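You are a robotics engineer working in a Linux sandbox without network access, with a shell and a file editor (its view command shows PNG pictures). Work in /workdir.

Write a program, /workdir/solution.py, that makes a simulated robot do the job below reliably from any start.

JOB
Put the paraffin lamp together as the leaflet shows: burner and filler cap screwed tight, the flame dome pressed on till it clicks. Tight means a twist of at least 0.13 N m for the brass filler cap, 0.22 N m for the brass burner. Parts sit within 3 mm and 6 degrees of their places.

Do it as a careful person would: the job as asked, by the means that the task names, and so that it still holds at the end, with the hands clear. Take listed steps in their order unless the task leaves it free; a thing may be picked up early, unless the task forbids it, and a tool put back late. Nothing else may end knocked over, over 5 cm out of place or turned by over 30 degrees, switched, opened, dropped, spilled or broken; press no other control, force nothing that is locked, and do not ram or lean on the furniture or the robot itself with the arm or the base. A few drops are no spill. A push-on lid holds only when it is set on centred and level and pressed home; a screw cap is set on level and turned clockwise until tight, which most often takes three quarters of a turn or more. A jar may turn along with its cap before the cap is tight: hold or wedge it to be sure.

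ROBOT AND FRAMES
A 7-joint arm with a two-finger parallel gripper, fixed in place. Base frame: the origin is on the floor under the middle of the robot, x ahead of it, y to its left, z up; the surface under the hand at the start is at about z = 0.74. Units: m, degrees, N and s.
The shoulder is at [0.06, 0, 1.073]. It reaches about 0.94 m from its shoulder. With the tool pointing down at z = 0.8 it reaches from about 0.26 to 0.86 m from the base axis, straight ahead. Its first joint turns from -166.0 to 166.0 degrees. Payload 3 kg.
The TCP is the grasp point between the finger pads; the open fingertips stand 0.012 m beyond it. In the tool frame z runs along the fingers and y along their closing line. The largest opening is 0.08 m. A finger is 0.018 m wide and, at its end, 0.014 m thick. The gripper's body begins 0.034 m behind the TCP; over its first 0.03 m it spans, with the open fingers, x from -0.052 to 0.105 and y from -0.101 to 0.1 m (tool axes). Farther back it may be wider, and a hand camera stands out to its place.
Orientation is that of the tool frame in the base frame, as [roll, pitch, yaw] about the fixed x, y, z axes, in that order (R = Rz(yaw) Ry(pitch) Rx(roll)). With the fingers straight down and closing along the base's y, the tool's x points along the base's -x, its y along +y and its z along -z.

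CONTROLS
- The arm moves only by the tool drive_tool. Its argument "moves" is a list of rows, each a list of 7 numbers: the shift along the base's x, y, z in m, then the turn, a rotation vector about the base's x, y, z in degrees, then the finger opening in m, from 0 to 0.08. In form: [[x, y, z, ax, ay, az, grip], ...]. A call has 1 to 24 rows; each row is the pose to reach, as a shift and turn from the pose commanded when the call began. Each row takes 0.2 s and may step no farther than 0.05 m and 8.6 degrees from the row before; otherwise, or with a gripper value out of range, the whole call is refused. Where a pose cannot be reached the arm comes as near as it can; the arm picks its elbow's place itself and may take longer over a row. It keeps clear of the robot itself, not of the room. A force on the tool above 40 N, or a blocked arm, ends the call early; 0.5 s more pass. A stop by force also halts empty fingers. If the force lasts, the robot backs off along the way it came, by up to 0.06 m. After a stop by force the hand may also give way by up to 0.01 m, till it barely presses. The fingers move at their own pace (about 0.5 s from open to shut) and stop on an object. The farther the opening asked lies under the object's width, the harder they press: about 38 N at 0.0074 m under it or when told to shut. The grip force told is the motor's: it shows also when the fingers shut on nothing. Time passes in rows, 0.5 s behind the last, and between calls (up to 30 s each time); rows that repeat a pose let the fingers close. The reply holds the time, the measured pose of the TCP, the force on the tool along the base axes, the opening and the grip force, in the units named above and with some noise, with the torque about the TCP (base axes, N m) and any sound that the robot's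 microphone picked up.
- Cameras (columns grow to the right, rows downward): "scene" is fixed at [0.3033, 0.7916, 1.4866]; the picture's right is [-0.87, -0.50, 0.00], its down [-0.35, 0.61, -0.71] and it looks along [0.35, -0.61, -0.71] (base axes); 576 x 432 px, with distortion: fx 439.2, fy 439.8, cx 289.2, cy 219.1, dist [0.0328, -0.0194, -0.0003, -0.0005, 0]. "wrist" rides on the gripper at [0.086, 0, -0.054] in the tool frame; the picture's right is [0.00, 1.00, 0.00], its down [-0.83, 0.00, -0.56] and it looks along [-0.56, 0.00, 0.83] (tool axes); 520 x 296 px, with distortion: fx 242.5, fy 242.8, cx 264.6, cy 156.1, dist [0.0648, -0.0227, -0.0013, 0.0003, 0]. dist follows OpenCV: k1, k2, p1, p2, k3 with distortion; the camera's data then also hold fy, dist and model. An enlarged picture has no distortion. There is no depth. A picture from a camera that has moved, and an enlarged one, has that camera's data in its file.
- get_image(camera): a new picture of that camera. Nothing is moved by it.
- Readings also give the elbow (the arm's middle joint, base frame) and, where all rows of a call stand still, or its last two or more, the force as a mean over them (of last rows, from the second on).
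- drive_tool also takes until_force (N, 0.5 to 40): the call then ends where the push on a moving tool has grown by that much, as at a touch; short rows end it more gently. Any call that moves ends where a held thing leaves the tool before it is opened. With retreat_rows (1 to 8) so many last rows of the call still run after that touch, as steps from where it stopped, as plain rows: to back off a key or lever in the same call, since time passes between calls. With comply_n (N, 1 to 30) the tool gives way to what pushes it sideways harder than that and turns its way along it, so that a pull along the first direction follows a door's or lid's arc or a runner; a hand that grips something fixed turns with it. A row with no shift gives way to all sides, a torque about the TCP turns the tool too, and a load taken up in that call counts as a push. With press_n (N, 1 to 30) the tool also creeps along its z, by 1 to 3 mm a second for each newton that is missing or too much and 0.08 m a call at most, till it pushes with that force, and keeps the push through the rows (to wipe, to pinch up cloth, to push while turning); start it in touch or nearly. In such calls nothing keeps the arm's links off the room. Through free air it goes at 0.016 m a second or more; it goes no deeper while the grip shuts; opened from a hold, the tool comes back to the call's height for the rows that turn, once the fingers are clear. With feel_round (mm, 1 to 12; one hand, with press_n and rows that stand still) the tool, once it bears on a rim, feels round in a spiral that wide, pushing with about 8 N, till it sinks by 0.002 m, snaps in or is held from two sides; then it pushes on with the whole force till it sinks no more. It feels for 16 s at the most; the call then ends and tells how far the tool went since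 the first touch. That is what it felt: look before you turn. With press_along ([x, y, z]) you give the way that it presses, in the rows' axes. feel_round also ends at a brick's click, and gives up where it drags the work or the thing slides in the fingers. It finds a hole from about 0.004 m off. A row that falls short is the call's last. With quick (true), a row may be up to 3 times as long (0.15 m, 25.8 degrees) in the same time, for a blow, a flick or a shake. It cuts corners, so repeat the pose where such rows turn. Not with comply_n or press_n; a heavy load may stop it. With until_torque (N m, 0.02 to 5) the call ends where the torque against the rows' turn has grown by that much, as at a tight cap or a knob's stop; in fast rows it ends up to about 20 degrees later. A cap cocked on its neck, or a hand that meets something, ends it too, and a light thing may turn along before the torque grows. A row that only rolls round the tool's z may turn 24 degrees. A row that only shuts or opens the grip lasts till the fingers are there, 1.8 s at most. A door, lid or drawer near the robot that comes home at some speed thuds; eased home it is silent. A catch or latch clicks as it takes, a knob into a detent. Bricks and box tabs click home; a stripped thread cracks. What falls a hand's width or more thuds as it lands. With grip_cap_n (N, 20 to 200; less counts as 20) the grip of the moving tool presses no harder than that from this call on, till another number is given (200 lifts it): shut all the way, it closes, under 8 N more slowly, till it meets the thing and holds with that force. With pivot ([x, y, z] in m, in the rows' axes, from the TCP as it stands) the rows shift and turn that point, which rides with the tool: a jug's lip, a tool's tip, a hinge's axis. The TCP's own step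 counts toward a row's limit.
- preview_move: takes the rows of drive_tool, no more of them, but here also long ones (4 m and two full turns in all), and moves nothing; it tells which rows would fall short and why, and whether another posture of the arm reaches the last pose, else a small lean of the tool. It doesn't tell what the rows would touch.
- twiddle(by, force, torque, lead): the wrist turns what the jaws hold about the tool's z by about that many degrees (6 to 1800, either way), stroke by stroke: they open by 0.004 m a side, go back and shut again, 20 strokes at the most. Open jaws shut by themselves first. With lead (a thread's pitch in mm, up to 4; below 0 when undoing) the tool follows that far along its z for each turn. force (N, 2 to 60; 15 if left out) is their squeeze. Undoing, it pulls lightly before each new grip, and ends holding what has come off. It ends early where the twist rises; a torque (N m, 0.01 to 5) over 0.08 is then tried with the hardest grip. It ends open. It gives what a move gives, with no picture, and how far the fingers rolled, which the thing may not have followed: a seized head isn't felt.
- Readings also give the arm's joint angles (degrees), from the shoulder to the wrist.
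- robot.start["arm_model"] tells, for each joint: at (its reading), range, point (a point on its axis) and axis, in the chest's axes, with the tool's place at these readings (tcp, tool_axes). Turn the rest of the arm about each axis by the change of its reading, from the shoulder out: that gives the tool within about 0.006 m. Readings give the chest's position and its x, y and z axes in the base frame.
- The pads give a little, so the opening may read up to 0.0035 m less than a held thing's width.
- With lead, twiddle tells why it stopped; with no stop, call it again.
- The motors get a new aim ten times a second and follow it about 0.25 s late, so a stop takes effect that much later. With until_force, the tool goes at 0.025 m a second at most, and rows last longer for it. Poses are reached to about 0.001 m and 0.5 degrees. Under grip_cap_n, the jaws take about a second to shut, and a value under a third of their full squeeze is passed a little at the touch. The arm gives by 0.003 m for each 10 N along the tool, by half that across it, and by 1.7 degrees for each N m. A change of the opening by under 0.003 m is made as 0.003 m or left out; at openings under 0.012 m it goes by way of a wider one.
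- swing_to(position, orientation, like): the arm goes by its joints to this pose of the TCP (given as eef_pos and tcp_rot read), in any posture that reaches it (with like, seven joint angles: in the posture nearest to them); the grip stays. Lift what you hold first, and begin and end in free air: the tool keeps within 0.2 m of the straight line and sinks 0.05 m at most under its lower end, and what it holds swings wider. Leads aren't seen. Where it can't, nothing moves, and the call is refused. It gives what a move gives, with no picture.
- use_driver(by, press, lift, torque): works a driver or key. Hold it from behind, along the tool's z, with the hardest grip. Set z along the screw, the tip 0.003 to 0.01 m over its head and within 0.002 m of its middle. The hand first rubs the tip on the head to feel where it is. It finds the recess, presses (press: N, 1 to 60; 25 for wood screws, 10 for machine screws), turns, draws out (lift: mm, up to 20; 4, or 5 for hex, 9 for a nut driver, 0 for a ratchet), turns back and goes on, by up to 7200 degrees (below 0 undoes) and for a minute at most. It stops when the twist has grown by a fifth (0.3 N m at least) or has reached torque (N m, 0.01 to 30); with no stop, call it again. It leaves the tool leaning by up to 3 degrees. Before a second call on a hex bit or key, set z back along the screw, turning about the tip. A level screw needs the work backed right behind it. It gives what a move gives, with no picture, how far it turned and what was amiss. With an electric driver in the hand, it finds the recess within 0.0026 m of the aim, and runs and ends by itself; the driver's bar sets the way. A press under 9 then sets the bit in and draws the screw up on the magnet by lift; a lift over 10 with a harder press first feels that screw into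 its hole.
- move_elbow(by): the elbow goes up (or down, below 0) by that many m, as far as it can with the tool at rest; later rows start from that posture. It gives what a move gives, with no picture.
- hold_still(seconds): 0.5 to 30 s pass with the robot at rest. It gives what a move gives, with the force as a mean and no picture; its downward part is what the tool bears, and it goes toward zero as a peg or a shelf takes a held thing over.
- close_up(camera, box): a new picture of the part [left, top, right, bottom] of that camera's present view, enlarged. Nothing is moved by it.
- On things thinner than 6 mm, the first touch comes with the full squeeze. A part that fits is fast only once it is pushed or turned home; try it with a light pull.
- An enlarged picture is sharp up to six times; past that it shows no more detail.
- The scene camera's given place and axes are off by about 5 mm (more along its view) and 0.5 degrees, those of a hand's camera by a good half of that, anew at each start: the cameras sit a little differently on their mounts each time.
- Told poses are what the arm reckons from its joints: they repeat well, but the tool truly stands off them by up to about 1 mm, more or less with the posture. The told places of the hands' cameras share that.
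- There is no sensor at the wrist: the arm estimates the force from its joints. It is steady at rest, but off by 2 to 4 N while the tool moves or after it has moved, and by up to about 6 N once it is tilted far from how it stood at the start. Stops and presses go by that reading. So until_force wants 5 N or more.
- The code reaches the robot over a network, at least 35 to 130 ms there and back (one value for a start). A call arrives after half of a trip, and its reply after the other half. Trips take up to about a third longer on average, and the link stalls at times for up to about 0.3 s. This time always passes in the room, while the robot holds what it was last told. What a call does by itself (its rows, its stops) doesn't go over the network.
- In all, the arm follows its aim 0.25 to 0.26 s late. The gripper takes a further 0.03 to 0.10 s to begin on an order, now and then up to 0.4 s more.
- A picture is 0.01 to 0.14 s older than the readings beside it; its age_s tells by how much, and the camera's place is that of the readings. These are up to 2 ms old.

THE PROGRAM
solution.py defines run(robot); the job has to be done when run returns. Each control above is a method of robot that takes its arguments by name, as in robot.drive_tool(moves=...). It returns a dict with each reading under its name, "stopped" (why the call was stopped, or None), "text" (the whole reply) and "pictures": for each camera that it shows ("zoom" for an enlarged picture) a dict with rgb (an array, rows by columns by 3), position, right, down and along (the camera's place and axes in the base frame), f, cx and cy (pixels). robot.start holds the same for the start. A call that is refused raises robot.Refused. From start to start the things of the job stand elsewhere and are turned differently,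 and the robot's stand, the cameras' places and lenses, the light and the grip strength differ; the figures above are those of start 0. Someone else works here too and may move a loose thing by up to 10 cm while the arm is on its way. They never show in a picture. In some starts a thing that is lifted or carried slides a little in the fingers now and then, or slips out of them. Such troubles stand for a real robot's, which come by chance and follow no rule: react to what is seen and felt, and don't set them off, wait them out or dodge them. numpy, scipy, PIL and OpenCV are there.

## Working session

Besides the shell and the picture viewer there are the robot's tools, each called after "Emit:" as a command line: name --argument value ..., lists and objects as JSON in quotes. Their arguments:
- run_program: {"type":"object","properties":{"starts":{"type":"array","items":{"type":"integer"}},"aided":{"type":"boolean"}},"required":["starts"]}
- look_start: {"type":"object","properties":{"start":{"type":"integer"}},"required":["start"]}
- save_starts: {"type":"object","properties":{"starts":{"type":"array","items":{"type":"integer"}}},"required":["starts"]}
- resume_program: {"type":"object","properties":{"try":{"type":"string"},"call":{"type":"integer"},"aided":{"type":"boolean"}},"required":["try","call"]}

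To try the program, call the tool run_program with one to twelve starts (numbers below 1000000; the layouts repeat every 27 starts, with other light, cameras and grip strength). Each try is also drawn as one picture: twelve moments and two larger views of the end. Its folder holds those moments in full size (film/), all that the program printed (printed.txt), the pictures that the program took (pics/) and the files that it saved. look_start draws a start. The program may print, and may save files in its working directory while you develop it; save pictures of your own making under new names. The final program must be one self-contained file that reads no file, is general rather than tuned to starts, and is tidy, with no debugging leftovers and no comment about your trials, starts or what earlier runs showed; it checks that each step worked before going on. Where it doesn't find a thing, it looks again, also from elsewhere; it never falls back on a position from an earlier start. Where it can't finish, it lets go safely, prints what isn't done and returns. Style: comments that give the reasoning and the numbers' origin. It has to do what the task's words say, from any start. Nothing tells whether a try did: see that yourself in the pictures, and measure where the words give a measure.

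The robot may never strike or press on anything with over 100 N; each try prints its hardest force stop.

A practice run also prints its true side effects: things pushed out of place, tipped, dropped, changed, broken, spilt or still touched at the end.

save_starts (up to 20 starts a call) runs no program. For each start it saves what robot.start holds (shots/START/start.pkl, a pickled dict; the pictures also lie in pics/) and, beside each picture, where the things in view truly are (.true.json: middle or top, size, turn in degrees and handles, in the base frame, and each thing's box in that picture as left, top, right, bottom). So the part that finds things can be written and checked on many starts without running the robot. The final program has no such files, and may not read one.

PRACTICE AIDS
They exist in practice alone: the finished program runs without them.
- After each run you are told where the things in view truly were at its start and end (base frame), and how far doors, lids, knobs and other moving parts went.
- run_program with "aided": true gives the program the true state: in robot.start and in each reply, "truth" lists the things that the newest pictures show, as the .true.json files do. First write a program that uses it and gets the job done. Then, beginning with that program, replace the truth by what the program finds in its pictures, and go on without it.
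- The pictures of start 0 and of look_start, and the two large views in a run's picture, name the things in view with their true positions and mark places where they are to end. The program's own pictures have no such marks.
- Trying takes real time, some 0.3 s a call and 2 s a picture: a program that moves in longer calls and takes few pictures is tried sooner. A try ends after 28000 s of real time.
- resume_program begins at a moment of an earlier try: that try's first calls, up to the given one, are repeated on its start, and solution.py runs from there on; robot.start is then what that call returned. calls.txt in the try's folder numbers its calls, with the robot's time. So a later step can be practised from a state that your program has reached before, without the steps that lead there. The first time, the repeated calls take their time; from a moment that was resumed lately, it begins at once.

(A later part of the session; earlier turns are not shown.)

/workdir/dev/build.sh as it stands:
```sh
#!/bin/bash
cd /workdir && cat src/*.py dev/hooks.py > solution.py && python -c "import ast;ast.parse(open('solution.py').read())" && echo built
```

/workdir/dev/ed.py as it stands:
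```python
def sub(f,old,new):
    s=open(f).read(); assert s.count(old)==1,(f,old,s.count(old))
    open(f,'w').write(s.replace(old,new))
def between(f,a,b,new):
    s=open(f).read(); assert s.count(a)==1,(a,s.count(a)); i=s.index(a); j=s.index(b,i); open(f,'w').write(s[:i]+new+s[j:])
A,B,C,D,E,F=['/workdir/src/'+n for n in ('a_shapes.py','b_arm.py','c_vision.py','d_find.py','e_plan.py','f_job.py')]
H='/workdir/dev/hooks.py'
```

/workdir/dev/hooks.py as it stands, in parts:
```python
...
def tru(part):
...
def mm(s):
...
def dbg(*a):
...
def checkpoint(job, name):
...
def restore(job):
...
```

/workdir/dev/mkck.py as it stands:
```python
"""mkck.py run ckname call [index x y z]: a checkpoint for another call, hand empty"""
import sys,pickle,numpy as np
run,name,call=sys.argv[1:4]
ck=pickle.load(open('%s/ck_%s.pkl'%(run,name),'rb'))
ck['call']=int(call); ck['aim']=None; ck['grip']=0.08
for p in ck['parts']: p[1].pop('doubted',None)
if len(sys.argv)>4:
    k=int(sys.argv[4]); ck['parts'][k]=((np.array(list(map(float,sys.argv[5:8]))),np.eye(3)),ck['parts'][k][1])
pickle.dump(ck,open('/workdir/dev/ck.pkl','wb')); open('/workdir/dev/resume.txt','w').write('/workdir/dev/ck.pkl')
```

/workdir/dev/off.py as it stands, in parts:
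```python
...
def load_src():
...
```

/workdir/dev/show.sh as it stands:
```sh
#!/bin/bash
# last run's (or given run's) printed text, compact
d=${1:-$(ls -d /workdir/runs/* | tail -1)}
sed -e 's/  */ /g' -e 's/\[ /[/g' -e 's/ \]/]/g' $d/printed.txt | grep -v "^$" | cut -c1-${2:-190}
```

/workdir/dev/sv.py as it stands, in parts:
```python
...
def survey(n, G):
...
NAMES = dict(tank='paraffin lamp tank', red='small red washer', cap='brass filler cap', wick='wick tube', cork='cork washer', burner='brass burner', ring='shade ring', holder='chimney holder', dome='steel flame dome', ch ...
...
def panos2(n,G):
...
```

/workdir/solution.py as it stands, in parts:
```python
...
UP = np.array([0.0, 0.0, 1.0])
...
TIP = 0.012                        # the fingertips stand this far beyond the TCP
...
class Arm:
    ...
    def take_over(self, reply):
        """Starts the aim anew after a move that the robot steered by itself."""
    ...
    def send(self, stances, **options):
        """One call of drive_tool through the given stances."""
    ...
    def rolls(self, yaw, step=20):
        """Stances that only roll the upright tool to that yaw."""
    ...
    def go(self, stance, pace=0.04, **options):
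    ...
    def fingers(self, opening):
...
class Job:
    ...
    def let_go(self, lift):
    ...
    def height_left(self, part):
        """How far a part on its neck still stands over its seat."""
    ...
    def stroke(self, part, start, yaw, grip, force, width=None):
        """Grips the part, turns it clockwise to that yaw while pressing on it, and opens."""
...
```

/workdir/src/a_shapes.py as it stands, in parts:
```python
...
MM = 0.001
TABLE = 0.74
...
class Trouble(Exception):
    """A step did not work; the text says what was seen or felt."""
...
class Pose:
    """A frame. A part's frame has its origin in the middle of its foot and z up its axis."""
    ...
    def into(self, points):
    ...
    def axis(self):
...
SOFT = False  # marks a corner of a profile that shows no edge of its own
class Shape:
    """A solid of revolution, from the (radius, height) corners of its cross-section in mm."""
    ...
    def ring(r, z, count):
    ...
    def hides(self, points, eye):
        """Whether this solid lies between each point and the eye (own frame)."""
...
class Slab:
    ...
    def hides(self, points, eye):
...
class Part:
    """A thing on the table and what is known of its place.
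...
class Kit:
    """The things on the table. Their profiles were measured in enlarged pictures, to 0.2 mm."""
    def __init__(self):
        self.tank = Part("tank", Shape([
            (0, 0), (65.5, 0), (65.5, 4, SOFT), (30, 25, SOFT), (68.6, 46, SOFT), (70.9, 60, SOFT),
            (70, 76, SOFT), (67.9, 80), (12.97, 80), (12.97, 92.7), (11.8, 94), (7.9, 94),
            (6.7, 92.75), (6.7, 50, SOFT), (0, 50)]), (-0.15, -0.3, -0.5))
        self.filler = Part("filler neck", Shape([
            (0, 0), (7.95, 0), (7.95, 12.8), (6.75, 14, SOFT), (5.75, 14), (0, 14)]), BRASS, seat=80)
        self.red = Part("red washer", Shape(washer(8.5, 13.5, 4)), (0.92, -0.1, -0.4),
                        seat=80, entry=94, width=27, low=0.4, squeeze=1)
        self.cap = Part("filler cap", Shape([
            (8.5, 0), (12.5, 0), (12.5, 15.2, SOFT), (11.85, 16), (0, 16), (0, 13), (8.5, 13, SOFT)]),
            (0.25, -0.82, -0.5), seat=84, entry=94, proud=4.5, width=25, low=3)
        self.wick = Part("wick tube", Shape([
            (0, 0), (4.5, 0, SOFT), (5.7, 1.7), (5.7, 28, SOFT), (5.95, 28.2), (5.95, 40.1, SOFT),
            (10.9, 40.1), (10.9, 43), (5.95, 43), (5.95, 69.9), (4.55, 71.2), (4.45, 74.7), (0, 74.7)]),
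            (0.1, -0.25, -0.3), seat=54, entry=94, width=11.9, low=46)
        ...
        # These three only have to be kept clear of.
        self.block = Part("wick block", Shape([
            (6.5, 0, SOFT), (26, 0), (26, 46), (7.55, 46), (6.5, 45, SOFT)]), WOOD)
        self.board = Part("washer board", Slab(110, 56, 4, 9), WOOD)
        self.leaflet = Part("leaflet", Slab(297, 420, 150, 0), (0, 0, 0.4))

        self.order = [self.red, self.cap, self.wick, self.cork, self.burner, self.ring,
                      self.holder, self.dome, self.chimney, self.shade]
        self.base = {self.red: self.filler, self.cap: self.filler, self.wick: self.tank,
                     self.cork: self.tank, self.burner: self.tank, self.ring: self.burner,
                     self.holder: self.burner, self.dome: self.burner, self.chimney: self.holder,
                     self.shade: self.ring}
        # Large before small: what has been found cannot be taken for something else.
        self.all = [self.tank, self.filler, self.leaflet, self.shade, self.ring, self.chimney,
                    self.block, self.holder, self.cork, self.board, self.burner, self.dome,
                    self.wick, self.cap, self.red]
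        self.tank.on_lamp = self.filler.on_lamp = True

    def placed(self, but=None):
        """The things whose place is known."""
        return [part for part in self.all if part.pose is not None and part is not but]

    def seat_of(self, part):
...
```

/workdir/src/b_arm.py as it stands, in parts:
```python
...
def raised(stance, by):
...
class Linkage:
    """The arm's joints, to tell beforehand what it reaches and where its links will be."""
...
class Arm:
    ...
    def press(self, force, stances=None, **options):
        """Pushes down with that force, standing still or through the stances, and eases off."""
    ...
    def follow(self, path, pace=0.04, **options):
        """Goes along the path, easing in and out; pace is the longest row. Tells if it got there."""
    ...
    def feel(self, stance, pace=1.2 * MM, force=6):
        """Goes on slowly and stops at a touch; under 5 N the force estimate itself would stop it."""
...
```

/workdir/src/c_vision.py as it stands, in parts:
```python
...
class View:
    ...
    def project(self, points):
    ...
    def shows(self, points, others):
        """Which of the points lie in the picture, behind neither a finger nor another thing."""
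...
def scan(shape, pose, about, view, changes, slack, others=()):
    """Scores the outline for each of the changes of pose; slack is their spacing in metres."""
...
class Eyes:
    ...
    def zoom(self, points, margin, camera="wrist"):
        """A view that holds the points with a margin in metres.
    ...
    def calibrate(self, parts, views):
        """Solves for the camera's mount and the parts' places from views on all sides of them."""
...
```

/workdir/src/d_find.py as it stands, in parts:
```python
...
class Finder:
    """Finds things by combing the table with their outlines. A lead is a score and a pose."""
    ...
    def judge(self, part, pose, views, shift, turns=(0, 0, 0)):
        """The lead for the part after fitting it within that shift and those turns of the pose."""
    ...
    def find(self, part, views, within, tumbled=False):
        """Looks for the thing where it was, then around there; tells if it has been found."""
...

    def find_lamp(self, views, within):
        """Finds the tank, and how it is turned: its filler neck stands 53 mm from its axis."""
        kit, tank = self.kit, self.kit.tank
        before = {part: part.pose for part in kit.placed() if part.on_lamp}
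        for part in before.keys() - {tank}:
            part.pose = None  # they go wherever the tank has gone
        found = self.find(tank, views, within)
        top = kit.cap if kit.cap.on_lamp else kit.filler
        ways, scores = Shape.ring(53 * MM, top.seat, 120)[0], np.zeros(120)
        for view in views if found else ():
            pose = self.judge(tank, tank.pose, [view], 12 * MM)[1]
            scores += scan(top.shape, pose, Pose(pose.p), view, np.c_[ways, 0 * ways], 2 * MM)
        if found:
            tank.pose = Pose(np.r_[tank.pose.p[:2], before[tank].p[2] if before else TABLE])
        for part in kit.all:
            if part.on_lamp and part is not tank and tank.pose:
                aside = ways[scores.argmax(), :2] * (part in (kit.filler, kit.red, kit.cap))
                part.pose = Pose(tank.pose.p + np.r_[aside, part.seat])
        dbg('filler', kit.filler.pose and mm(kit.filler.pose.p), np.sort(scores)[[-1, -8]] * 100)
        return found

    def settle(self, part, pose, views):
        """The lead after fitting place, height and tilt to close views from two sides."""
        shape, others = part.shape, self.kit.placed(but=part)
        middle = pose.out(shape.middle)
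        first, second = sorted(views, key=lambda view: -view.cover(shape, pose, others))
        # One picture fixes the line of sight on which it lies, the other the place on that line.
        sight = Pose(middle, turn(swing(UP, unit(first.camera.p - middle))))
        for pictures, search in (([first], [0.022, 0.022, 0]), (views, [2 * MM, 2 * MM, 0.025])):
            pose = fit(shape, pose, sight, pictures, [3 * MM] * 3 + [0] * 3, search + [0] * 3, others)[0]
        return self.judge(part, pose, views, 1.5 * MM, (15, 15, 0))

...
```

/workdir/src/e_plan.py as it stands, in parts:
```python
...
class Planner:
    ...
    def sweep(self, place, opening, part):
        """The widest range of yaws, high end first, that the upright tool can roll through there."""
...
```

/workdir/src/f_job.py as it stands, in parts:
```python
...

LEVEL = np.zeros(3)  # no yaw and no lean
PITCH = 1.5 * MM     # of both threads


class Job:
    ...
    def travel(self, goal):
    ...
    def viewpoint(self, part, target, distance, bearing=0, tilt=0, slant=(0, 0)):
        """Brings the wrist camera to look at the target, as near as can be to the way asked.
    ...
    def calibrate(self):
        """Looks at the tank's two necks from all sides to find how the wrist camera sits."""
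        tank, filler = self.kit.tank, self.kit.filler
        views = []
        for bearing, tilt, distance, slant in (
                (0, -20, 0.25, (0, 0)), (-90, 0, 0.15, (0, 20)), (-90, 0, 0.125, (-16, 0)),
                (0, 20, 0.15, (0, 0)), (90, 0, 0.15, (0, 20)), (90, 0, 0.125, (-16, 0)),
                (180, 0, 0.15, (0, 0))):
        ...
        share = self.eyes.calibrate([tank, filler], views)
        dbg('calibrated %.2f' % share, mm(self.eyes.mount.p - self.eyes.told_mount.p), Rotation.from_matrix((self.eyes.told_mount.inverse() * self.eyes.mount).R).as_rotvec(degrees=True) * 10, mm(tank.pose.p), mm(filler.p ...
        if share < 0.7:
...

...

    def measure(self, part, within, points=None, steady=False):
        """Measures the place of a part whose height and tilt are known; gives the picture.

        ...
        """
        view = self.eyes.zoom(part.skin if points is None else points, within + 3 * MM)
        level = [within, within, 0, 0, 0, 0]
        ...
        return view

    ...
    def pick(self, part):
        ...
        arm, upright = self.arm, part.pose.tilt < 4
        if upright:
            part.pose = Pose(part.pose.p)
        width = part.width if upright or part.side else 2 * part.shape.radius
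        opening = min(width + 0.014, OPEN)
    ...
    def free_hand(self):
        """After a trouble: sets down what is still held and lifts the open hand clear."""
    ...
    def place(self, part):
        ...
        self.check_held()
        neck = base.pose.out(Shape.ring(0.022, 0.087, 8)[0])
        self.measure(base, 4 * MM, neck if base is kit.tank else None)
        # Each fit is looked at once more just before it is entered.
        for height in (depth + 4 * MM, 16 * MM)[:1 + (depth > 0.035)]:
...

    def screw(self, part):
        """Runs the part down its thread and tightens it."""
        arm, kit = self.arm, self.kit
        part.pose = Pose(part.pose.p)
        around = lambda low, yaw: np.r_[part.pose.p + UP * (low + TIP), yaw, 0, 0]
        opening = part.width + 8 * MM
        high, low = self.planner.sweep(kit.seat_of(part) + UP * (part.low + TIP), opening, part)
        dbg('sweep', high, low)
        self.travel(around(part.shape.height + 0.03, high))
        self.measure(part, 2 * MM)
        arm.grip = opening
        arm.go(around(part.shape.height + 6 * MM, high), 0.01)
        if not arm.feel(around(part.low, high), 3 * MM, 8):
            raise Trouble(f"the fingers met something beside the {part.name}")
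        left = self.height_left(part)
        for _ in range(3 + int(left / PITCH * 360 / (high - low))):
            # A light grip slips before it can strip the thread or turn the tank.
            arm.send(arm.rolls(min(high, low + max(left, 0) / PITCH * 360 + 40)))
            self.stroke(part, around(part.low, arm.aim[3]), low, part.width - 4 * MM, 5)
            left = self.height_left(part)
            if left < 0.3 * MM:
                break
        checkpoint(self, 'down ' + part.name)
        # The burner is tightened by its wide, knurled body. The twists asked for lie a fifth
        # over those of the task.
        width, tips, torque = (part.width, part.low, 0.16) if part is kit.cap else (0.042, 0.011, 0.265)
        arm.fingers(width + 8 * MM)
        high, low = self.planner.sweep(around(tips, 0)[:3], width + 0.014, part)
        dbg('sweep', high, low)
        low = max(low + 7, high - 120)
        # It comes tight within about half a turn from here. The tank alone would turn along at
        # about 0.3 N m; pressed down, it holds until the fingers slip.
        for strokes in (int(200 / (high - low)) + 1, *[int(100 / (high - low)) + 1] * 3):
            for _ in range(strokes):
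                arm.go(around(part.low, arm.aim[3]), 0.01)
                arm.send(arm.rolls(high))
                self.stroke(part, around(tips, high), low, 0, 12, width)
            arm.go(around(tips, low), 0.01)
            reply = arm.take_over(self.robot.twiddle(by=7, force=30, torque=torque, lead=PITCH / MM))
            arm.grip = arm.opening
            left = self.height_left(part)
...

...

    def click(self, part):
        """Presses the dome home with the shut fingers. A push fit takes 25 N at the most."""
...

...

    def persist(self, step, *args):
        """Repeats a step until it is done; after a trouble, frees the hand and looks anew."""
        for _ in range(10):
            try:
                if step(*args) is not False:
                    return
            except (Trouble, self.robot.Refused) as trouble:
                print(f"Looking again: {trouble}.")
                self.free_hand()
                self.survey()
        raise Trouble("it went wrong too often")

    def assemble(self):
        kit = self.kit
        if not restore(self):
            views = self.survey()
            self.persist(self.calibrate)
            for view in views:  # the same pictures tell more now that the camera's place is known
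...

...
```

```bash
cd /workdir && sed -n '352,368p' runs/021_start0/calls.txt; python dev/mkck.py runs/021_start0 burner 359 10 0.5777 0.1495 0.8267
cat > dev/exp.py <<'E'
def _exp(self):
    restore(self)
    arm, kit = self.arm, self.kit; part = kit.burner
    arm.fingers(0.036)
    around = lambda low, yaw: np.r_[part.pose.p + UP * (low + TIP), yaw, 0, 0]
    def tw(**k):
        r = arm.take_over(self.robot.twiddle(lead=2, **k)); arm.grip = arm.opening
        self.height_left(part)
    self.height_left(part)
    arm.go(around(part.low, arm.aim[3]), 0.01); arm.send(arm.rolls(150))
    for t in (0.03, 0.06, 0.1, 0.15):
        tw(by=12, force=30, torque=t)
    for k in range(3):
        arm.fingers(0.036)
        arm.go(around(part.low, arm.aim[3]), 0.01); arm.send(arm.rolls(216))
        self.stroke(part, around(part.low, 216), 216 - (200, 200, 200)[k], 0, 10)
        self.height_left(part)
    for t in (0.25, 0.3, 0.4):
        tw(by=12, force=30, torque=t)
    self.let_go(0.055)
Job.assemble = _exp
E
cat src/*.py dev/hooks.py dev/exp.py > solution.py
```

```text
352 413.8 s close_up
353 417.6 s drive_tool
354 418.7 s drive_tool
355 419.9 s drive_tool
356 424.8 s drive_tool
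357 425.6 s drive_tool
358 427.2 s drive_tool
359 427.2 s close_up
360 427.2 s close_up
361 431.0 s drive_tool
362 432.2 s drive_tool
363 433.3 s drive_tool
364 438.3 s drive_tool
365 439.1 s drive_tool
366 440.0 s drive_tool
367 440.1 s close_up
368 440.1 s close_up
```

Emit:
resume_program --try "021_start0" --call 359 --aided true

```text
start 0: the program ran to its end; ended at 506 s after 50 calls; force stops 0; side effects: none; picture: runs/022_start0/film.png
truly, at the start (base frame, m): paraffin lamp tank middle [0.576, 0.15, 0.787], turned -31.0 degrees; small red washer middle [0.79, -0.194, 0.742], turned 175.0 degrees; wick tube middle [0.744, 0.155, 0.777], turned 153.0 degrees; cork washer middle [0.546, -0.006, 0.756], turned -119.0 degrees; shade ring middle [0.819, -0.036, 0.747], turned -170.0 degrees; chimney holder middle [0.506, 0.504, 0.748], turned 43.0 degrees; glass chimney middle [0.768, 0.318, 0.81], turned 162.0 degrees; lamp shade middle [0.572, -0.291, 0.789], turned -150.0 degrees; brass filler cap middle [0.666, -0.118, 0.748], turned -85.0 degrees; brass burner middle [0.676, 0.44, 0.757], turned -138.0 degrees; steel flame dome middle [0.8, 0.166, 0.751], turned 50.0 degrees; wick block middle [0.58, 0.3, 0.763], turned -90.0 degrees; washer board middle [0.533, -0.028, 0.747], turned -119.0 degrees
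truly, at the end (base frame, m): paraffin lamp tank middle [0.58, 0.15, 0.787], turned -41.0 degrees; small red washer middle [0.619, 0.115, 0.822], turned -101.0 degrees; wick tube middle [0.58, 0.149, 0.831], turned -145.0 degrees; cork washer middle [0.58, 0.149, 0.822], turned -105.0 degrees; shade ring middle [0.819, -0.036, 0.747], turned -170.0 degrees; chimney holder middle [0.506, 0.504, 0.748], turned 43.0 degrees; glass chimney middle [0.768, 0.318, 0.81], turned 162.0 degrees; lamp shade middle [0.572, -0.291, 0.789], turned -150.0 degrees; brass filler cap middle [0.62, 0.115, 0.832], turned -1.0 degrees; brass burner middle [0.58, 0.15, 0.841], turned 164.0 degrees; steel flame dome middle [0.8, 0.166, 0.751], turned 50.0 degrees; washer board middle [0.533, -0.028, 0.747], turned -119.0 degrees; wick block middle [0.58, 0.3, 0.763], turned -90.0 degrees
```

```bash
cd /workdir; dev/show.sh "" 230; dev/build.sh
```

```text
#363/1 left 2.33 [0. -0.1] share 0.81 T[577,150] y-47 t0 z827 T[577,150] y-32 t0 z740
 #7 twiddle t=445.4 p=[0.578, 0.1495, 0.8598] F=[0.2, 1.6, -0.4] o=0.042 g=0.0 | fingers rolled: 1.0 / strokes: 2 / stopped: the twist at the wrist rose to the torque asked for
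#368/2 left 2.34 [-0. 0.1] share 0.85 T[577,150] y-50 t0 z827 T[577,150] y-32 t0 z740
 #10 twiddle t=450.9 p=[0.5779, 0.1494, 0.8598] F=[0.7, 0.1, 0.0] o=0.042 g=0.1 | fingers rolled: 12.0 / strokes: 1
#371/3 left 2.30 [0. 0.1] share 0.88 T[577,150] y-61 t0 z827 T[577,150] y-32 t0 z740
 #13 twiddle t=455.9 p=[0.5778, 0.1493, 0.8597] F=[0.4, -0.3, -1.9] o=0.042 g=0.1 | fingers rolled: 12.0 / strokes: 1
#374/4 left 2.16 [0.1 0.1] share 0.90 T[577,150] y-74 t0 z826 T[577,150] y-32 t0 z740
 #16 twiddle t=460.9 p=[0.5776, 0.1492, 0.8596] F=[0.5, 0.0, -0.9] o=0.042 g=0.1 | fingers rolled: 12.0 / strokes: 1
#377/5 left 2.02 [0.2 0.2] share 0.89 T[577,150] y-86 t0 z826 T[577,150] y-32 t0 z740
#384/5 stroke 200 [-1. 0. -0.8] [-8.4, 0.4, 8.7] 37.8 T[577,150] y74 t0 z825 T[577,150] y-32 t0 z740
#386/6 left 1.31 [0.2 0.] share 0.86 T[577,150] y74 t0 z825 T[577,150] y-32 t0 z740
#393/6 stroke 200 [-1.2 -0.1 -2.6] [-9.5, -1.5, 10.8] 37.9 T[577,150] y-119 t0 z824 T[577,150] y-31 t0 z740
#396/7 left 0.24 [0.1 0.2] share 0.83 T[577,150] y-119 t0 z824 T[577,150] y-31 t0 z740
 #43 MOVED small red washer [0.622, 0.122, 0.822] t0 -> [0.619, 0.115, 0.822] t0, tcp [0.5795, 0.1493, 0.8565] t=496.9
 #43 MOVED brass filler cap [0.623, 0.122, 0.832] t0 -> [0.62, 0.115, 0.832] t0, tcp [0.5795, 0.1493, 0.8565] t=496.9
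#403/7 stroke 200 [1.7 -0.2 -2.2] [-1.1, 0.8, 8.6] 38.0 T[580,150] y164 t0 z824 T[580,150] y-41 t0 z740
#405/8 left 1.49 [0. -0.] share 0.35 T[580,150] y164 t0 z824 T[580,150] y-41 t0 z740
Stopped: the burner is no longer seen on its neck. Not done: burner, shade ring, chimney holder, flame dome, glass chimney, shade.
real 113 s, cpu 0 s {'drive_tool': (29, 36), 'close_up': (14, 5), 'twiddle': (4, 43), 'drive_tool/press_n': (3, 29)}
built
```

```bash
cd /workdir && for r in 006 008 009 010 011 012 013 014 015; do echo == $r; grep -n "twiddle(" runs/${r}_start0/solution.py | cut -c1-200; dev/show.sh runs/${r}_start0 260 | grep -iE -A1 "twiddle|rolled" | head -22; done
```

```text
== 006
== 008
== 009
== 010
944:                r = arm.take_over(self.robot.twiddle(by=720, force=20, torque=0.2 if part is kit.cap else 0.32, lead=1.5))
 #59 twiddle t=91.2 p=[0.6213, 0.121, 0.8593] F=[0.9, -0.5, -0.9] M=[0.09, 0.01, -0.22] o=0.0004 g=0.0 | fingers rolled: 190.0 / strokes: 2 / stopped: the grip shut on nothing
 [#59 ov41] twiddled [-0.5 -0.1 20.2 -10.2 -0. 0.]
 [#63 ov42] measure filler cap [620.5 123.3 828.8] moved [-1.7 1.5 3.9] tilt 0.7 share 0.32
== 011
== 012
== 013
10:        r=show('tw',robot.twiddle(by=360,force=20,torque=0.16,lead=1.5))
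tw t 125.4 [0.6216, 0.1226, 0.8403] j7 31.7 F [0.5, -0.2, -1.5] Mz -0.33 o 0.0382 [([0.622, 0.122, 0.834], -164.0, 0, [0.826, 0.842]), ([0.577, 0.15, 0.787], -31.0, 0, [0.74, 0.834])] fingers rolled: 360.0 / strokes: 4
tw t 153.4 [0.622, 0.1223, 0.8386] j7 31.4 F [0.7, -0.3, -0.1] Mz -0.27 o 0.0382 [([0.622, 0.122, 0.833], -163.0, 0, [0.825, 0.841]), ([0.577, 0.15, 0.787], -31.0, 0, [0.74, 0.834])] fingers rolled: 360.0 / strokes: 4
tw t 180.2 [0.6219, 0.1224, 0.838] j7 -20.9 F [0.4, -0.4, -0.3] Mz -0.21 o 0.0382 [([0.622, 0.122, 0.832], 47.0, 0, [0.824, 0.84]), ([0.577, 0.15, 0.787], -31.0, 0, [0.74, 0.834])] fingers rolled: 175.0 / strokes: 4 / stopped: the twist at the wrist rose to th
tw t 196.2 [0.6217, 0.1221, 0.838] j7 -19.4 F [1.7, 0.0, -1.4] Mz -0.15 o 0.0382 [([0.622, 0.122, 0.832], 46.0, 0, [0.824, 0.84]), ([0.577, 0.15, 0.787], -31.0, 0, [0.74, 0.834])] fingers rolled: 53.0 / strokes: 2 / stopped: the twist at the wrist rose to the 
tw t 209.8 [0.6218, 0.1222, 0.8379] j7 -40.7 F [1.5, 0.7, -0.8] Mz -0.06 o 0.0384 [([0.622, 0.122, 0.832], 46.0, 0, [0.824, 0.84]), ([0.577, 0.15, 0.787], -31.0, 0, [0.74, 0.834])] fingers rolled: 31.0 / strokes: 2 / stopped: the twist at the wrist rose to the
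== 014
start t 180.2 [0.6218, 0.1224, 0.8379] j7 -20.9 F [0.4, -0.4, -0.3] Mz -0.21 o 0.0382 [([0.622, 0.122, 0.832], 47.0, 0, [0.824, 0.84]), ([0.577, 0.15, 0.787], -31.0, 0, [0.74, 0.834])] fingers rolled: 175.0 / strokes: 4 / stopped: the twist at the wrist rose t
shut t 181.4 [0.6218, 0.1224, 0.8378] j7 -20.9 F [0.4, -0.4, -0.3] Mz -0.25 o 0.0239 [([0.622, 0.122, 0.832], 47.0, 0, [0.824, 0.84]), ([0.577, 0.15, 0.787], -31.0, 0, [0.74, 0.834])] 
== 015
11:        show('tw %.2f'%tq,robot.twiddle(by=90,force=60,torque=tq,lead=0.1))
start t 180.2 [0.6218, 0.1224, 0.8379] j7 -20.9 F [0.4, -0.4, -0.3] Mz -0.21 o 0.0382 [([0.622, 0.122, 0.832], 47.0, 0, [0.824, 0.84]), ([0.577, 0.15, 0.787], -31.0, 0, [0.74, 0.834])] fingers rolled: 175.0 / strokes: 4 / stopped: the twist at the wrist rose t
tw 0.10 t 191.6 [0.6219, 0.1224, 0.8378] j7 -20.6 F [0.3, -0.1, -0.4] Mz -0.21 o 0.0378 [([0.622, 0.122, 0.832], 47.0, 0, [0.824, 0.84]), ([0.577, 0.15, 0.787], -31.0, 0, [0.74, 0.834])] fingers rolled: 0.0 / strokes: 2 / stopped: the twist at the wrist rose t
tw 0.13 t 203.2 [0.6219, 0.1224, 0.8378] j7 -20.7 F [0.6, -0.6, -1.5] Mz -0.22 o 0.0378 [([0.622, 0.122, 0.832], 46.0, 0, [0.824, 0.84]), ([0.577, 0.15, 0.787], -31.0, 0, [0.74, 0.834])] fingers rolled: 0.0 / strokes: 2 / stopped: the twist at the wrist rose t
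tw 0.20 t 215.5 [0.6219, 0.1225, 0.8377] j7 -19.2 F [1.4, 0.3, -0.5] Mz -0.18 o 0.0378 [([0.622, 0.122, 0.832], 46.0, 0, [0.824, 0.84]), ([0.577, 0.15, 0.787], -31.0, 0, [0.74, 0.834])] fingers rolled: 0.0 / strokes: 2 / stopped: the twist at the wrist rose to
tw 0.25 t 227.3 [0.6218, 0.1224, 0.8377] j7 -16.1 F [1.6, 1.0, 0.0] Mz -0.09 o 0.0378 [([0.622, 0.122, 0.832], 44.0, 0, [0.824, 0.84]), ([0.577, 0.15, 0.787], -31.0, 0, [0.74, 0.834])] fingers rolled: 1.0 / strokes: 2 / stopped: the twist at the wrist rose to 
tw 0.30 t 252.9 [0.6218, 0.1226, 0.838] j7 71.6 F [0.9, -0.1, -0.7] Mz -0.33 o 0.0378 [([0.622, 0.122, 0.832], 42.0, 0, [0.824, 0.84]), ([0.577, 0.15, 0.787], -31.0, 0, [0.74, 0.834])] fingers rolled: 90.0 / strokes: 4
tw 0.40 t 269.5 [0.6219, 0.1222, 0.838] j7 94.5 F [0.9, 0.8, -0.5] Mz -0.15 o 0.038 [([0.622, 0.122, 0.832], 42.0, 0, [0.824, 0.84]), ([0.577, 0.15, 0.787], -31.0, 0, [0.74, 0.834])] fingers rolled: 90.0 / strokes: 2
open t 270.8 [0.6223, 0.1219, 0.839] j7 40.8 F [1.3, 1.0, -2.2] Mz -0.33 o 0.0319 [([0.622, 0.122, 0.832], 42.0, 0, [0.824, 0.84]), ([0.577, 0.15, 0.787], -31.0, 0, [0.74, 0.834])] 
```

```bash
cd /workdir && python - <<'E'
import sys; sys.path.insert(0,'dev')
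from ed import *
between(A,'        self.tank = Part("tank"','        self.filler = Part(','''        self.tank = Part("tank", Shape([
            (0, 0), (65.5, 0), (65.5, 4, SOFT), (30, 25, SOFT), (68.6, 46, SOFT), (70.9, 60, SOFT),
            (70, 76, SOFT), (67.9, 80), (0, 80)]), (-0.5, -0.15, -0.7))
        self.neck = Part("burner neck", Shape([
            (6.7, 0, SOFT), (12.97, 0), (12.97, 12.7), (11.8, 14), (7.9, 14), (6.7, 12.75)]),
            BRASS, seat=80)
''')
sub(A,'self.wick: self.tank,','self.wick: self.neck,')
sub(A,'self.cork: self.tank, self.burner: self.tank,','self.cork: self.neck, self.burner: self.neck,')
between(A,'        self.all = [self.tank','    def placed','''        self.all = [self.tank, self.neck, self.filler, self.leaflet, self.shade, self.ring,
                    self.chimney, self.block, self.holder, self.cork, self.board, self.burner,
                    self.dome, self.wick, self.cap, self.red]
        self.tank.on_lamp = self.neck.on_lamp = self.filler.on_lamp = True

''')
between(D,'    def find_lamp','    def settle','''    def find_lamp(self, views, within):
        """Finds the tank, and how it is turned: its filler neck stands 53 mm from its axis."""
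        kit, tank = self.kit, self.kit.tank
        riders = {part: part.pose for part in kit.all if part.on_lamp and part is not tank}
        floor = TABLE if tank.pose is None else tank.pose.p[2]
        for part in riders:
            part.pose = None  # they go wherever the tank has gone
        found = self.find(tank, views, within)
        if found:
            top = kit.cap if kit.cap.on_lamp else kit.filler
            ways, scores = Shape.ring(53 * MM, top.seat, 120)[0], 0
            for view in views:
                pose = self.judge(tank, tank.pose, [view], 12 * MM)[1]
                scores += scan(top.shape, pose, Pose(pose.p), view, np.c_[ways, 0 * ways], 2 * MM)
            tank.pose = Pose(np.r_[tank.pose.p[:2], floor])
            for part in riders:
                aside = ways[scores.argmax(), :2] * (part in (kit.filler, kit.red, kit.cap))
                riders[part] = Pose(tank.pose.p + np.r_[aside, part.seat])
            dbg('filler', mm(riders[kit.filler].p), np.sort(scores)[[-1, -8]] * 100)
        for part, pose in riders.items():
            part.pose = pose
        return found

''')
between(F,'        tank, filler = self.kit.tank, self.kit.filler','        dbg(\'calibrated','''        tank, necks = self.kit.tank, [self.kit.neck, self.kit.filler]
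        views = []
        for bearing, tilt, distance, slant in (
                (0, -20, 0.25, (0, 0)), (-90, 0, 0.15, (0, 20)), (-90, 0, 0.125, (-16, 0)),
                (0, 20, 0.15, (0, 0)), (90, 0, 0.15, (0, 20)), (90, 0, 0.125, (-16, 0)),
                (180, 0, 0.15, (0, 0))):
            self.viewpoint(necks[0], necks[0].middle, distance, bearing, tilt, slant)
            views.append(self.eyes.zoom(tank.pose.out(Shape.ring(0.07, 0.08, 12)[0]), 0.012))
            views += [self.eyes.zoom(neck.skin, 0.016) for neck in necks]
        share = self.eyes.calibrate([tank, *necks], views)
''')
sub(F,"mm(tank.pose.p), mm(filler.pose.p), tru(tank))","mm(tank.pose.p), mm(necks[0].pose.p), mm(necks[1].pose.p), tru(tank))")
sub(F,'def measure(self, part, within, points=None, steady=False):','def measure(self, part, within, steady=False):')
sub(F,'self.eyes.zoom(part.skin if points is None else points, within + 3 * MM)','self.eyes.zoom(part.skin, within + 3 * MM)')
sub(F,'''        neck = base.pose.out(Shape.ring(0.022, 0.087, 8)[0])
        self.measure(base, 4 * MM, neck if base is kit.tank else None)
''','''        self.measure(base, 4 * MM)
''')
sub(F,'''        if upright:
            view = self.measure(part, MM)
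''','''        if upright:  # the pads shift it as they close, the wide ring by several millimetres
            view = self.measure(part, 8 * MM)
''')
sub(F,'''LEVEL = np.zeros(3)  # no yaw and no lean
PITCH = 1.5 * MM     # of both threads
''','''LEVEL = np.zeros(3)  # no yaw and no lean
''')
between(F,'    def screw(self, part):','    def click','''    def screw(self, part):
        """Runs the part down its thread, which takes three turns, and tightens it."""
        arm, kit = self.arm, self.kit
        part.pose = Pose(part.pose.p)
        pitch, opening = part.proud / 3, part.width + 8 * MM
        high, low = self.planner.sweep(kit.seat_of(part) + UP * (part.low + TIP), opening + 6 * MM, part)
        dbg('sweep', high, low)
        low += 10  # room for the twiddle
        above = lambda: np.r_[part.pose.p + UP * (part.shape.height + TIP), high, 0, 0]
        self.travel(raised(above(), 0.03))
        self.measure(part, 2 * MM, steady=True)
        arm.grip = opening
        arm.go(raised(above(), 6 * MM), 0.01)
        if not arm.feel(raised(above(), part.low - part.shape.height), 3 * MM, 8):
            raise Trouble(f"the fingers met something beside the {part.name}")
        left = self.height_left(part)
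        # A light grip slips at the end of the thread before it can drag the tank along.
        for _ in range(3 + int(2000 / (high - low))):
            self.stroke(part, min(high, low + max(left, 0) / pitch * 360 + 90), low, 4 * MM, 5)
            left = self.height_left(part)
            if left < 0.3 * MM:
                break
        checkpoint(self, 'down ' + part.name)
        # The twists tried lie over those of the task, and under the 0.3 N m at which the tank
        # turns along. Short strokes with the hardest grip make up what is missing; they press
        # the tank down to hold it.
        for _ in range(5):
            reply = arm.take_over(self.robot.twiddle(
                by=7, force=30, torque=0.17 if part is kit.cap else 0.255, lead=pitch / MM))
            arm.grip, tight = arm.opening, "rose" in reply["text"]
            if tight:
                break
            self.stroke(part, min(high, low + 60), low, 0.01, 14)
        left = self.height_left(part)
        self.let_go(0.055)
        if left > (1.5 * MM if tight else 0.5 * MM):
            raise Trouble(f"the {part.name} did not come tight")

    def stroke(self, part, start, end, squeeze, force):
        """Grips the part at one yaw, turns it clockwise to the other while pressing, and opens."""
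        arm = self.arm
        around = lambda yaw: np.r_[part.pose.p + UP * (part.low + TIP), yaw, 0, 0]
        arm.follow([around(arm.aim[3])], 0.01)
        arm.send(arm.rolls(start))
        arm.fingers(part.width - squeeze)
        reply = arm.press(force, [arm.aim] * 3 + list(arm.rolls(end)))
        dbg('stroke %.0f' % (start - end), mm(arm.stance - around(end)), reply['force'], reply['gripper_force'], tru(part), tru(self.kit.tank))
        arm.fingers(part.width + 8 * MM)

''')
sub(F,"arm.follow([around(arm.aim[3])], 0.01)","arm.go(around(arm.aim[3]), 0.01)")
between(F,'    def persist','    def assemble','''    def persist(self, step, *args):
        """Repeats a step until it is done; after a trouble, frees the hand and looks anew."""
        lost = False
        for _ in range(12):
            try:
                if lost:
                    self.free_hand()
                    self.survey()
                    lost = False
                if step(*args) is not False:
                    return
            except (Trouble, self.robot.Refused) as trouble:
                print(f"Looking again: {trouble}.")
                lost = True
        raise Trouble("it went wrong too often")

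''')
E
dev/build.sh
cat > dev/f7.py <<'E'
# tank tint and finding on the recorded surveys
from sv import *
G=load_src(); globals().update(G)
np.set_printoptions(suppress=True,precision=2,linewidth=200)
G['dbg']=lambda *a: None; G['mm']=lambda s:np.asarray(s)*1000; G['tru']=lambda p:''
for n in range(0,20):
    vs,T,st=panos2(n,G); views=vs[:3]
    kit=Kit(); f=Finder(kit,Linkage(st))
    ok=f.find_lamp(views,0.2)
    t=[x for x in T if x['name']==NAMES['tank']][0] if isinstance(T,list) else T[NAMES['tank']]
    out=[]
    for v in views:
        pose=kit.tank.pose; faces=kit.tank.shape.faces
        faces=pose.out(faces[~kit.tank.shape.hides(faces,pose.into(v.camera.p))])
        u,w=np.rint(v.project(faces[v.shows(faces,())])).astype(int).T
        if len(u)>5:
            r,g,b=np.log((v.rgb[w,u]+4.0)/v.grey).T
            out.append((np.median([r-g,b-g,(r+g+b)/3],1), round(f.judge(kit.tank,pose,[v],0.012)[0],2)))
    d=kit.filler.pose.p-kit.tank.pose.p
    print(n,ok,(kit.tank.pose.p[:2]-t['centre'][:2])*1000,round((np.degrees(np.arctan2(d[1],d[0]))-t['yaw']+180)%360-180),out)
E
cd dev && python f7.py
```

```text
built
0 True [ 1.1  -3.69] 1 [(array([-0.45, -0.1 , -0.21]), np.float64(0.83)), (array([-0.5 , -0.1 , -0.31]), np.float64(0.84)), (array([-0.53, -0.12, -0.4 ]), np.float64(0.85))]
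1 True [ 0.  -1.6] 1 [(array([-0.44, -0.12, -0.93]), np.float64(0.83)), (array([-0.49, -0.11, -0.69]), np.float64(0.88)), (array([-0.49, -0.1 , -0.62]), np.float64(0.88))]
2 True [-0.44  0.93] 0 [(array([-0.46, -0.07, -0.29]), np.float64(0.88)), (array([-0.51, -0.07, -0.38]), np.float64(0.87)), (array([-0.48, -0.07, -0.37]), np.float64(0.87))]
3 True [-2.38  2.3 ] -1 [(array([-0.55, -0.11, -0.65]), np.float64(0.84)), (array([-0.53, -0.11, -0.64]), np.float64(0.87)), (array([-0.51, -0.11, -0.53]), np.float64(0.88))]
4 True [4.37 2.84] 1 [(array([-0.49, -0.11, -0.63]), np.float64(0.92)), (array([-0.49, -0.1 , -0.52]), np.float64(0.89)), (array([-0.49, -0.09, -0.48]), np.float64(0.89))]
5 True [ 2.18 -1.62] 0 [(array([-0.65, -0.1 , -0.35]), np.float64(0.79)), (array([-0.6, -0.1, -0.3]), np.float64(0.78)), (array([-0.56, -0.11, -0.28]), np.float64(0.86))]
6 True [ 4.74 -1.41] -1 [(array([-0.5 , -0.09, -0.31]), np.float64(0.88)), (array([-0.53, -0.09, -0.41]), np.float64(0.92)), (array([-0.51, -0.11, -0.55]), np.float64(0.92))]
7 True [-1.39 -1.13] 0 [(array([-0.52, -0.1 , -0.73]), np.float64(0.88)), (array([-0.5 , -0.08, -0.58]), np.float64(0.91)), (array([-0.49, -0.08, -0.49]), np.float64(0.87))]
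8 True [-9.96 -7.13] -1 [(array([-0.48, -0.11, -0.25]), np.float64(0.64)), (array([-0.45, -0.11, -0.25]), np.float64(0.68)), (array([-0.34, -0.13, -0.57]), np.float64(0.74))]
9 True [-0.77 -3.97] 0 [(array([-0.54, -0.11, -0.6 ]), np.float64(0.88)), (array([-0.51, -0.1 , -0.59]), np.float64(0.9)), (array([-0.49, -0.11, -0.6 ]), np.float64(0.88))]
10 True [0.66 6.39] 0 [(array([-0.5 , -0.08, -0.27]), np.float64(0.84)), (array([-0.55, -0.08, -0.38]), np.float64(0.87)), (array([-0.5 , -0.07, -0.32]), np.float64(0.87))]
11 True [-1.63  1.05] -1 [(array([-0.48, -0.11, -0.52]), np.float64(0.93)), (array([-0.5 , -0.11, -0.51]), np.float64(0.91)), (array([-0.48, -0.1 , -0.4 ]), np.float64(0.91))]
12 True [-1.69 -2.73] 0 [(array([-0.45, -0.11, -0.39]), np.float64(0.87)), (array([-0.46, -0.13, -0.62]), np.float64(0.84)), (array([-0.49, -0.11, -0.55]), np.float64(0.77))]
13 True [3.06 2.36] 2 [(array([-0.5 , -0.13, -0.68]), np.float64(0.82)), (array([-0.49, -0.1 , -0.5 ]), np.float64(0.84)), (array([-0.45, -0.1 , -0.67]), np.float64(0.76))]
14 True [-0.66  6.09] 1 [(array([-0.64, -0.1 , -0.42]), np.float64(0.73)), (array([-0.6 , -0.09, -0.45]), np.float64(0.8)), (array([-0.56, -0.09, -0.5 ]), np.float64(0.87))]
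15 True [-2.05 -3.39] -2 [(array([-0.51, -0.1 , -0.61]), np.float64(0.6)), (array([-0.5 , -0.09, -0.57]), np.float64(0.68)), (array([-0.47, -0.1 , -0.62]), np.float64(0.78))]
16 True [2.74 1.16] -1 [(array([-0.48, -0.09, -0.24]), np.float64(0.81)), (array([-0.51, -0.09, -0.36]), np.float64(0.91)), (array([-0.48, -0.1 , -0.38]), np.float64(0.9))]
17 True [0.76 1.95] -1 [(array([-0.48, -0.1 , -0.41]), np.float64(0.9)), (array([-0.49, -0.1 , -0.29]), np.float64(0.88)), (array([-0.47, -0.1 , -0.52]), np.float64(0.92))]
18 True [ 3.01 -2.22] 0 [(array([-0.5 , -0.09, -0.4 ]), np.float64(0.73)), (array([-0.5 , -0.1 , -0.46]), np.float64(0.76)), (array([-0.48, -0.12, -0.62]), np.float64(0.86))]
19 True [-2.    1.41] -1 [(array([-0.45, -0.1 , -0.65]), np.float64(0.88)), (array([-0.51, -0.11, -0.64]), np.float64(0.86)), (array([-0.49, -0.11, -0.91]), np.float64(0.73))]
```

```bash
cd /workdir && sed -i 's/(-0.5, -0.15, -0.7))/(-0.5, -0.1, -0.5))/' src/a_shapes.py && dev/build.sh
```

```text
built
```

Emit:
run_program --starts '[1,2,3,4]' --aided true

```text
start 1: the program ran to its end; ended at 592 s after 684 calls; force stops 0; side effects: none; picture: runs/023_start1/film.png
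truly, at the start (base frame, m): paraffin lamp tank middle [0.681, 0.216, 0.787], turned -142.0 degrees; small red washer middle [0.539, 0.288, 0.742], turned -102.0 degrees; wick tube middle [0.555, 0.087, 0.777], turned 80.0 degrees; cork washer middle [0.451, 0.115, 0.756], turned -52.0 degrees; shade ring middle [0.762, -0.024, 0.747], turned -172.0 degrees; chimney holder middle [0.626, 0.361, 0.748], turned 98.0 degrees; glass chimney middle [0.716, 0.388, 0.81], turned 149.0 degrees; lamp shade middle [0.668, -0.213, 0.789], turned -40.0 degrees; brass filler cap middle [0.521, -0.108, 0.748], turned -44.0 degrees; brass burner middle [0.622, 0.457, 0.757], turned -155.0 degrees; steel flame dome middle [0.583, 0.536, 0.751], turned 53.0 degrees; washer board middle [0.466, 0.095, 0.747], turned -52.0 degrees
truly, at the end (base frame, m): paraffin lamp tank middle [0.681, 0.216, 0.787], turned -142.0 degrees; small red washer middle [0.539, 0.288, 0.742], turned -102.0 degrees; wick tube middle [0.555, 0.087, 0.777], turned 80.0 degrees; cork washer middle [0.451, 0.115, 0.756], turned -52.0 degrees; shade ring middle [0.762, -0.024, 0.747], turned -172.0 degrees; chimney holder middle [0.626, 0.361, 0.748], turned 98.0 degrees; glass chimney middle [0.716, 0.388, 0.81], turned 149.0 degrees; lamp shade middle [0.668, -0.213, 0.789], turned -40.0 degrees; brass filler cap middle [0.521, -0.108, 0.748], turned -44.0 degrees; brass burner middle [0.622, 0.457, 0.757], turned -155.0 degrees; steel flame dome middle [0.583, 0.536, 0.751], turned 53.0 degrees; washer board middle [0.466, 0.095, 0.747], turned -52.0 degrees

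start 2: the program ran to its end; ended at 803 s after 647 calls; force stops 0; side effects: none; picture: runs/023_start2/film.png
truly, at the start (base frame, m): paraffin lamp tank middle [0.684, 0.067, 0.787], turned -45.0 degrees; small red washer middle [0.394, 0.025, 0.742], turned 118.0 degrees; wick tube middle [0.611, 0.316, 0.777], turned 67.0 degrees; cork washer middle [0.52, 0.052, 0.756], turned -98.0 degrees; shade ring middle [0.682, -0.157, 0.747], turned -72.0 degrees; chimney holder middle [0.54, 0.358, 0.748], turned -148.0 degrees; glass chimney middle [0.657, 0.433, 0.81], turned 159.0 degrees; lamp shade middle [0.575, -0.379, 0.789], turned 93.0 degrees; brass filler cap middle [0.467, -0.212, 0.748], turned 167.0 degrees; brass burner middle [0.501, 0.147, 0.757], turned 104.0 degrees; steel flame dome middle [0.466, 0.217, 0.751], turned 47.0 degrees; wick block middle [0.53, 0.25, 0.763], turned -90.0 degrees; washer board middle [0.516, 0.028, 0.747], turned -98.0 degrees
truly, at the end (base frame, m): paraffin lamp tank middle [0.686, 0.067, 0.787], turned -48.0 degrees; shade ring middle [0.686, 0.067, 0.851], turned -37.0 degrees; glass chimney middle [0.686, 0.067, 0.922], turned -160.0 degrees; lamp shade middle [0.687, 0.067, 0.897], turned 125.0 degrees; washer board middle [0.516, 0.028, 0.747], turned -98.0 degrees; wick block middle [0.53, 0.25, 0.763], turned -90.0 degrees

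start 3: the program ran to its end; ended at 886 s after 772 calls; force stops 0; side effects: none; picture: runs/023_start3/film.png
truly, at the start (base frame, m): paraffin lamp tank middle [0.572, 0.171, 0.787], turned 76.0 degrees; small red washer middle [0.769, -0.135, 0.742], turned -138.0 degrees; wick tube middle [0.704, 0.439, 0.777], turned -70.0 degrees; cork washer middle [0.609, 0.026, 0.756], turned -76.0 degrees; shade ring middle [0.773, 0.033, 0.747], turned -13.0 degrees; chimney holder middle [0.753, 0.3, 0.748], turned 165.0 degrees; glass chimney middle [0.614, 0.656, 0.81], turned 4.0 degrees; lamp shade middle [0.714, -0.271, 0.789], turned 35.0 degrees; brass filler cap middle [0.578, -0.138, 0.748], turned 47.0 degrees; brass burner middle [0.633, 0.425, 0.757], turned 17.0 degrees; steel flame dome middle [0.61, 0.517, 0.751], turned -12.0 degrees; washer board middle [0.615, 0.002, 0.747], turned -76.0 degrees
truly, at the end (base frame, m): paraffin lamp tank middle [0.571, 0.172, 0.787], turned 76.0 degrees; shade ring middle [0.571, 0.172, 0.851], turned -15.0 degrees; chimney holder middle [0.571, 0.172, 0.856], turned 136.0 degrees; glass chimney middle [0.57, 0.172, 0.922], turned -158.0 degrees; lamp shade middle [0.57, 0.173, 0.897], turned 146.0 degrees; steel flame dome middle [0.571, 0.172, 0.869], turned -57.0 degrees

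start 4: the program ran to its end; ended at 813 s after 676 calls; force stops 0; side effects: none; picture: runs/023_start4/film.png
truly, at the start (base frame, m): paraffin lamp tank middle [0.796, 0.082, 0.787], turned 11.0 degrees; small red washer middle [0.658, 0.147, 0.742], turned 153.0 degrees; wick tube middle [0.741, 0.206, 0.777], turned -98.0 degrees; cork washer middle [0.575, -0.074, 0.756], turned -116.0 degrees; shade ring middle [0.761, -0.091, 0.747], turned -93.0 degrees; chimney holder middle [0.544, 0.05, 0.748], turned -102.0 degrees; glass chimney middle [0.447, 0.271, 0.81], turned -12.0 degrees; lamp shade middle [0.536, -0.336, 0.789], turned 14.0 degrees; brass filler cap middle [0.653, -0.27, 0.748], turned -54.0 degrees; brass burner middle [0.71, 0.414, 0.757], turned 83.0 degrees; steel flame dome middle [0.669, 0.078, 0.751], turned -119.0 degrees; washer board middle [0.564, -0.096, 0.747], turned -116.0 degrees
truly, at the end (base frame, m): paraffin lamp tank middle [0.799, 0.087, 0.787], turned 2.0 degrees; shade ring middle [0.8, 0.087, 0.851], turned -109.0 degrees; chimney holder middle [0.799, 0.087, 0.856], turned -121.0 degrees; glass chimney middle [0.799, 0.087, 0.922], turned 29.0 degrees; lamp shade middle [0.801, 0.089, 0.897], turned 76.0 degrees; brass filler cap middle [0.852, 0.09, 0.832], turned -92.0 degrees; steel flame dome middle [0.799, 0.087, 0.869], turned -110.0 degrees; washer board middle [0.564, -0.096, 0.747], turned -116.0 degrees
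```

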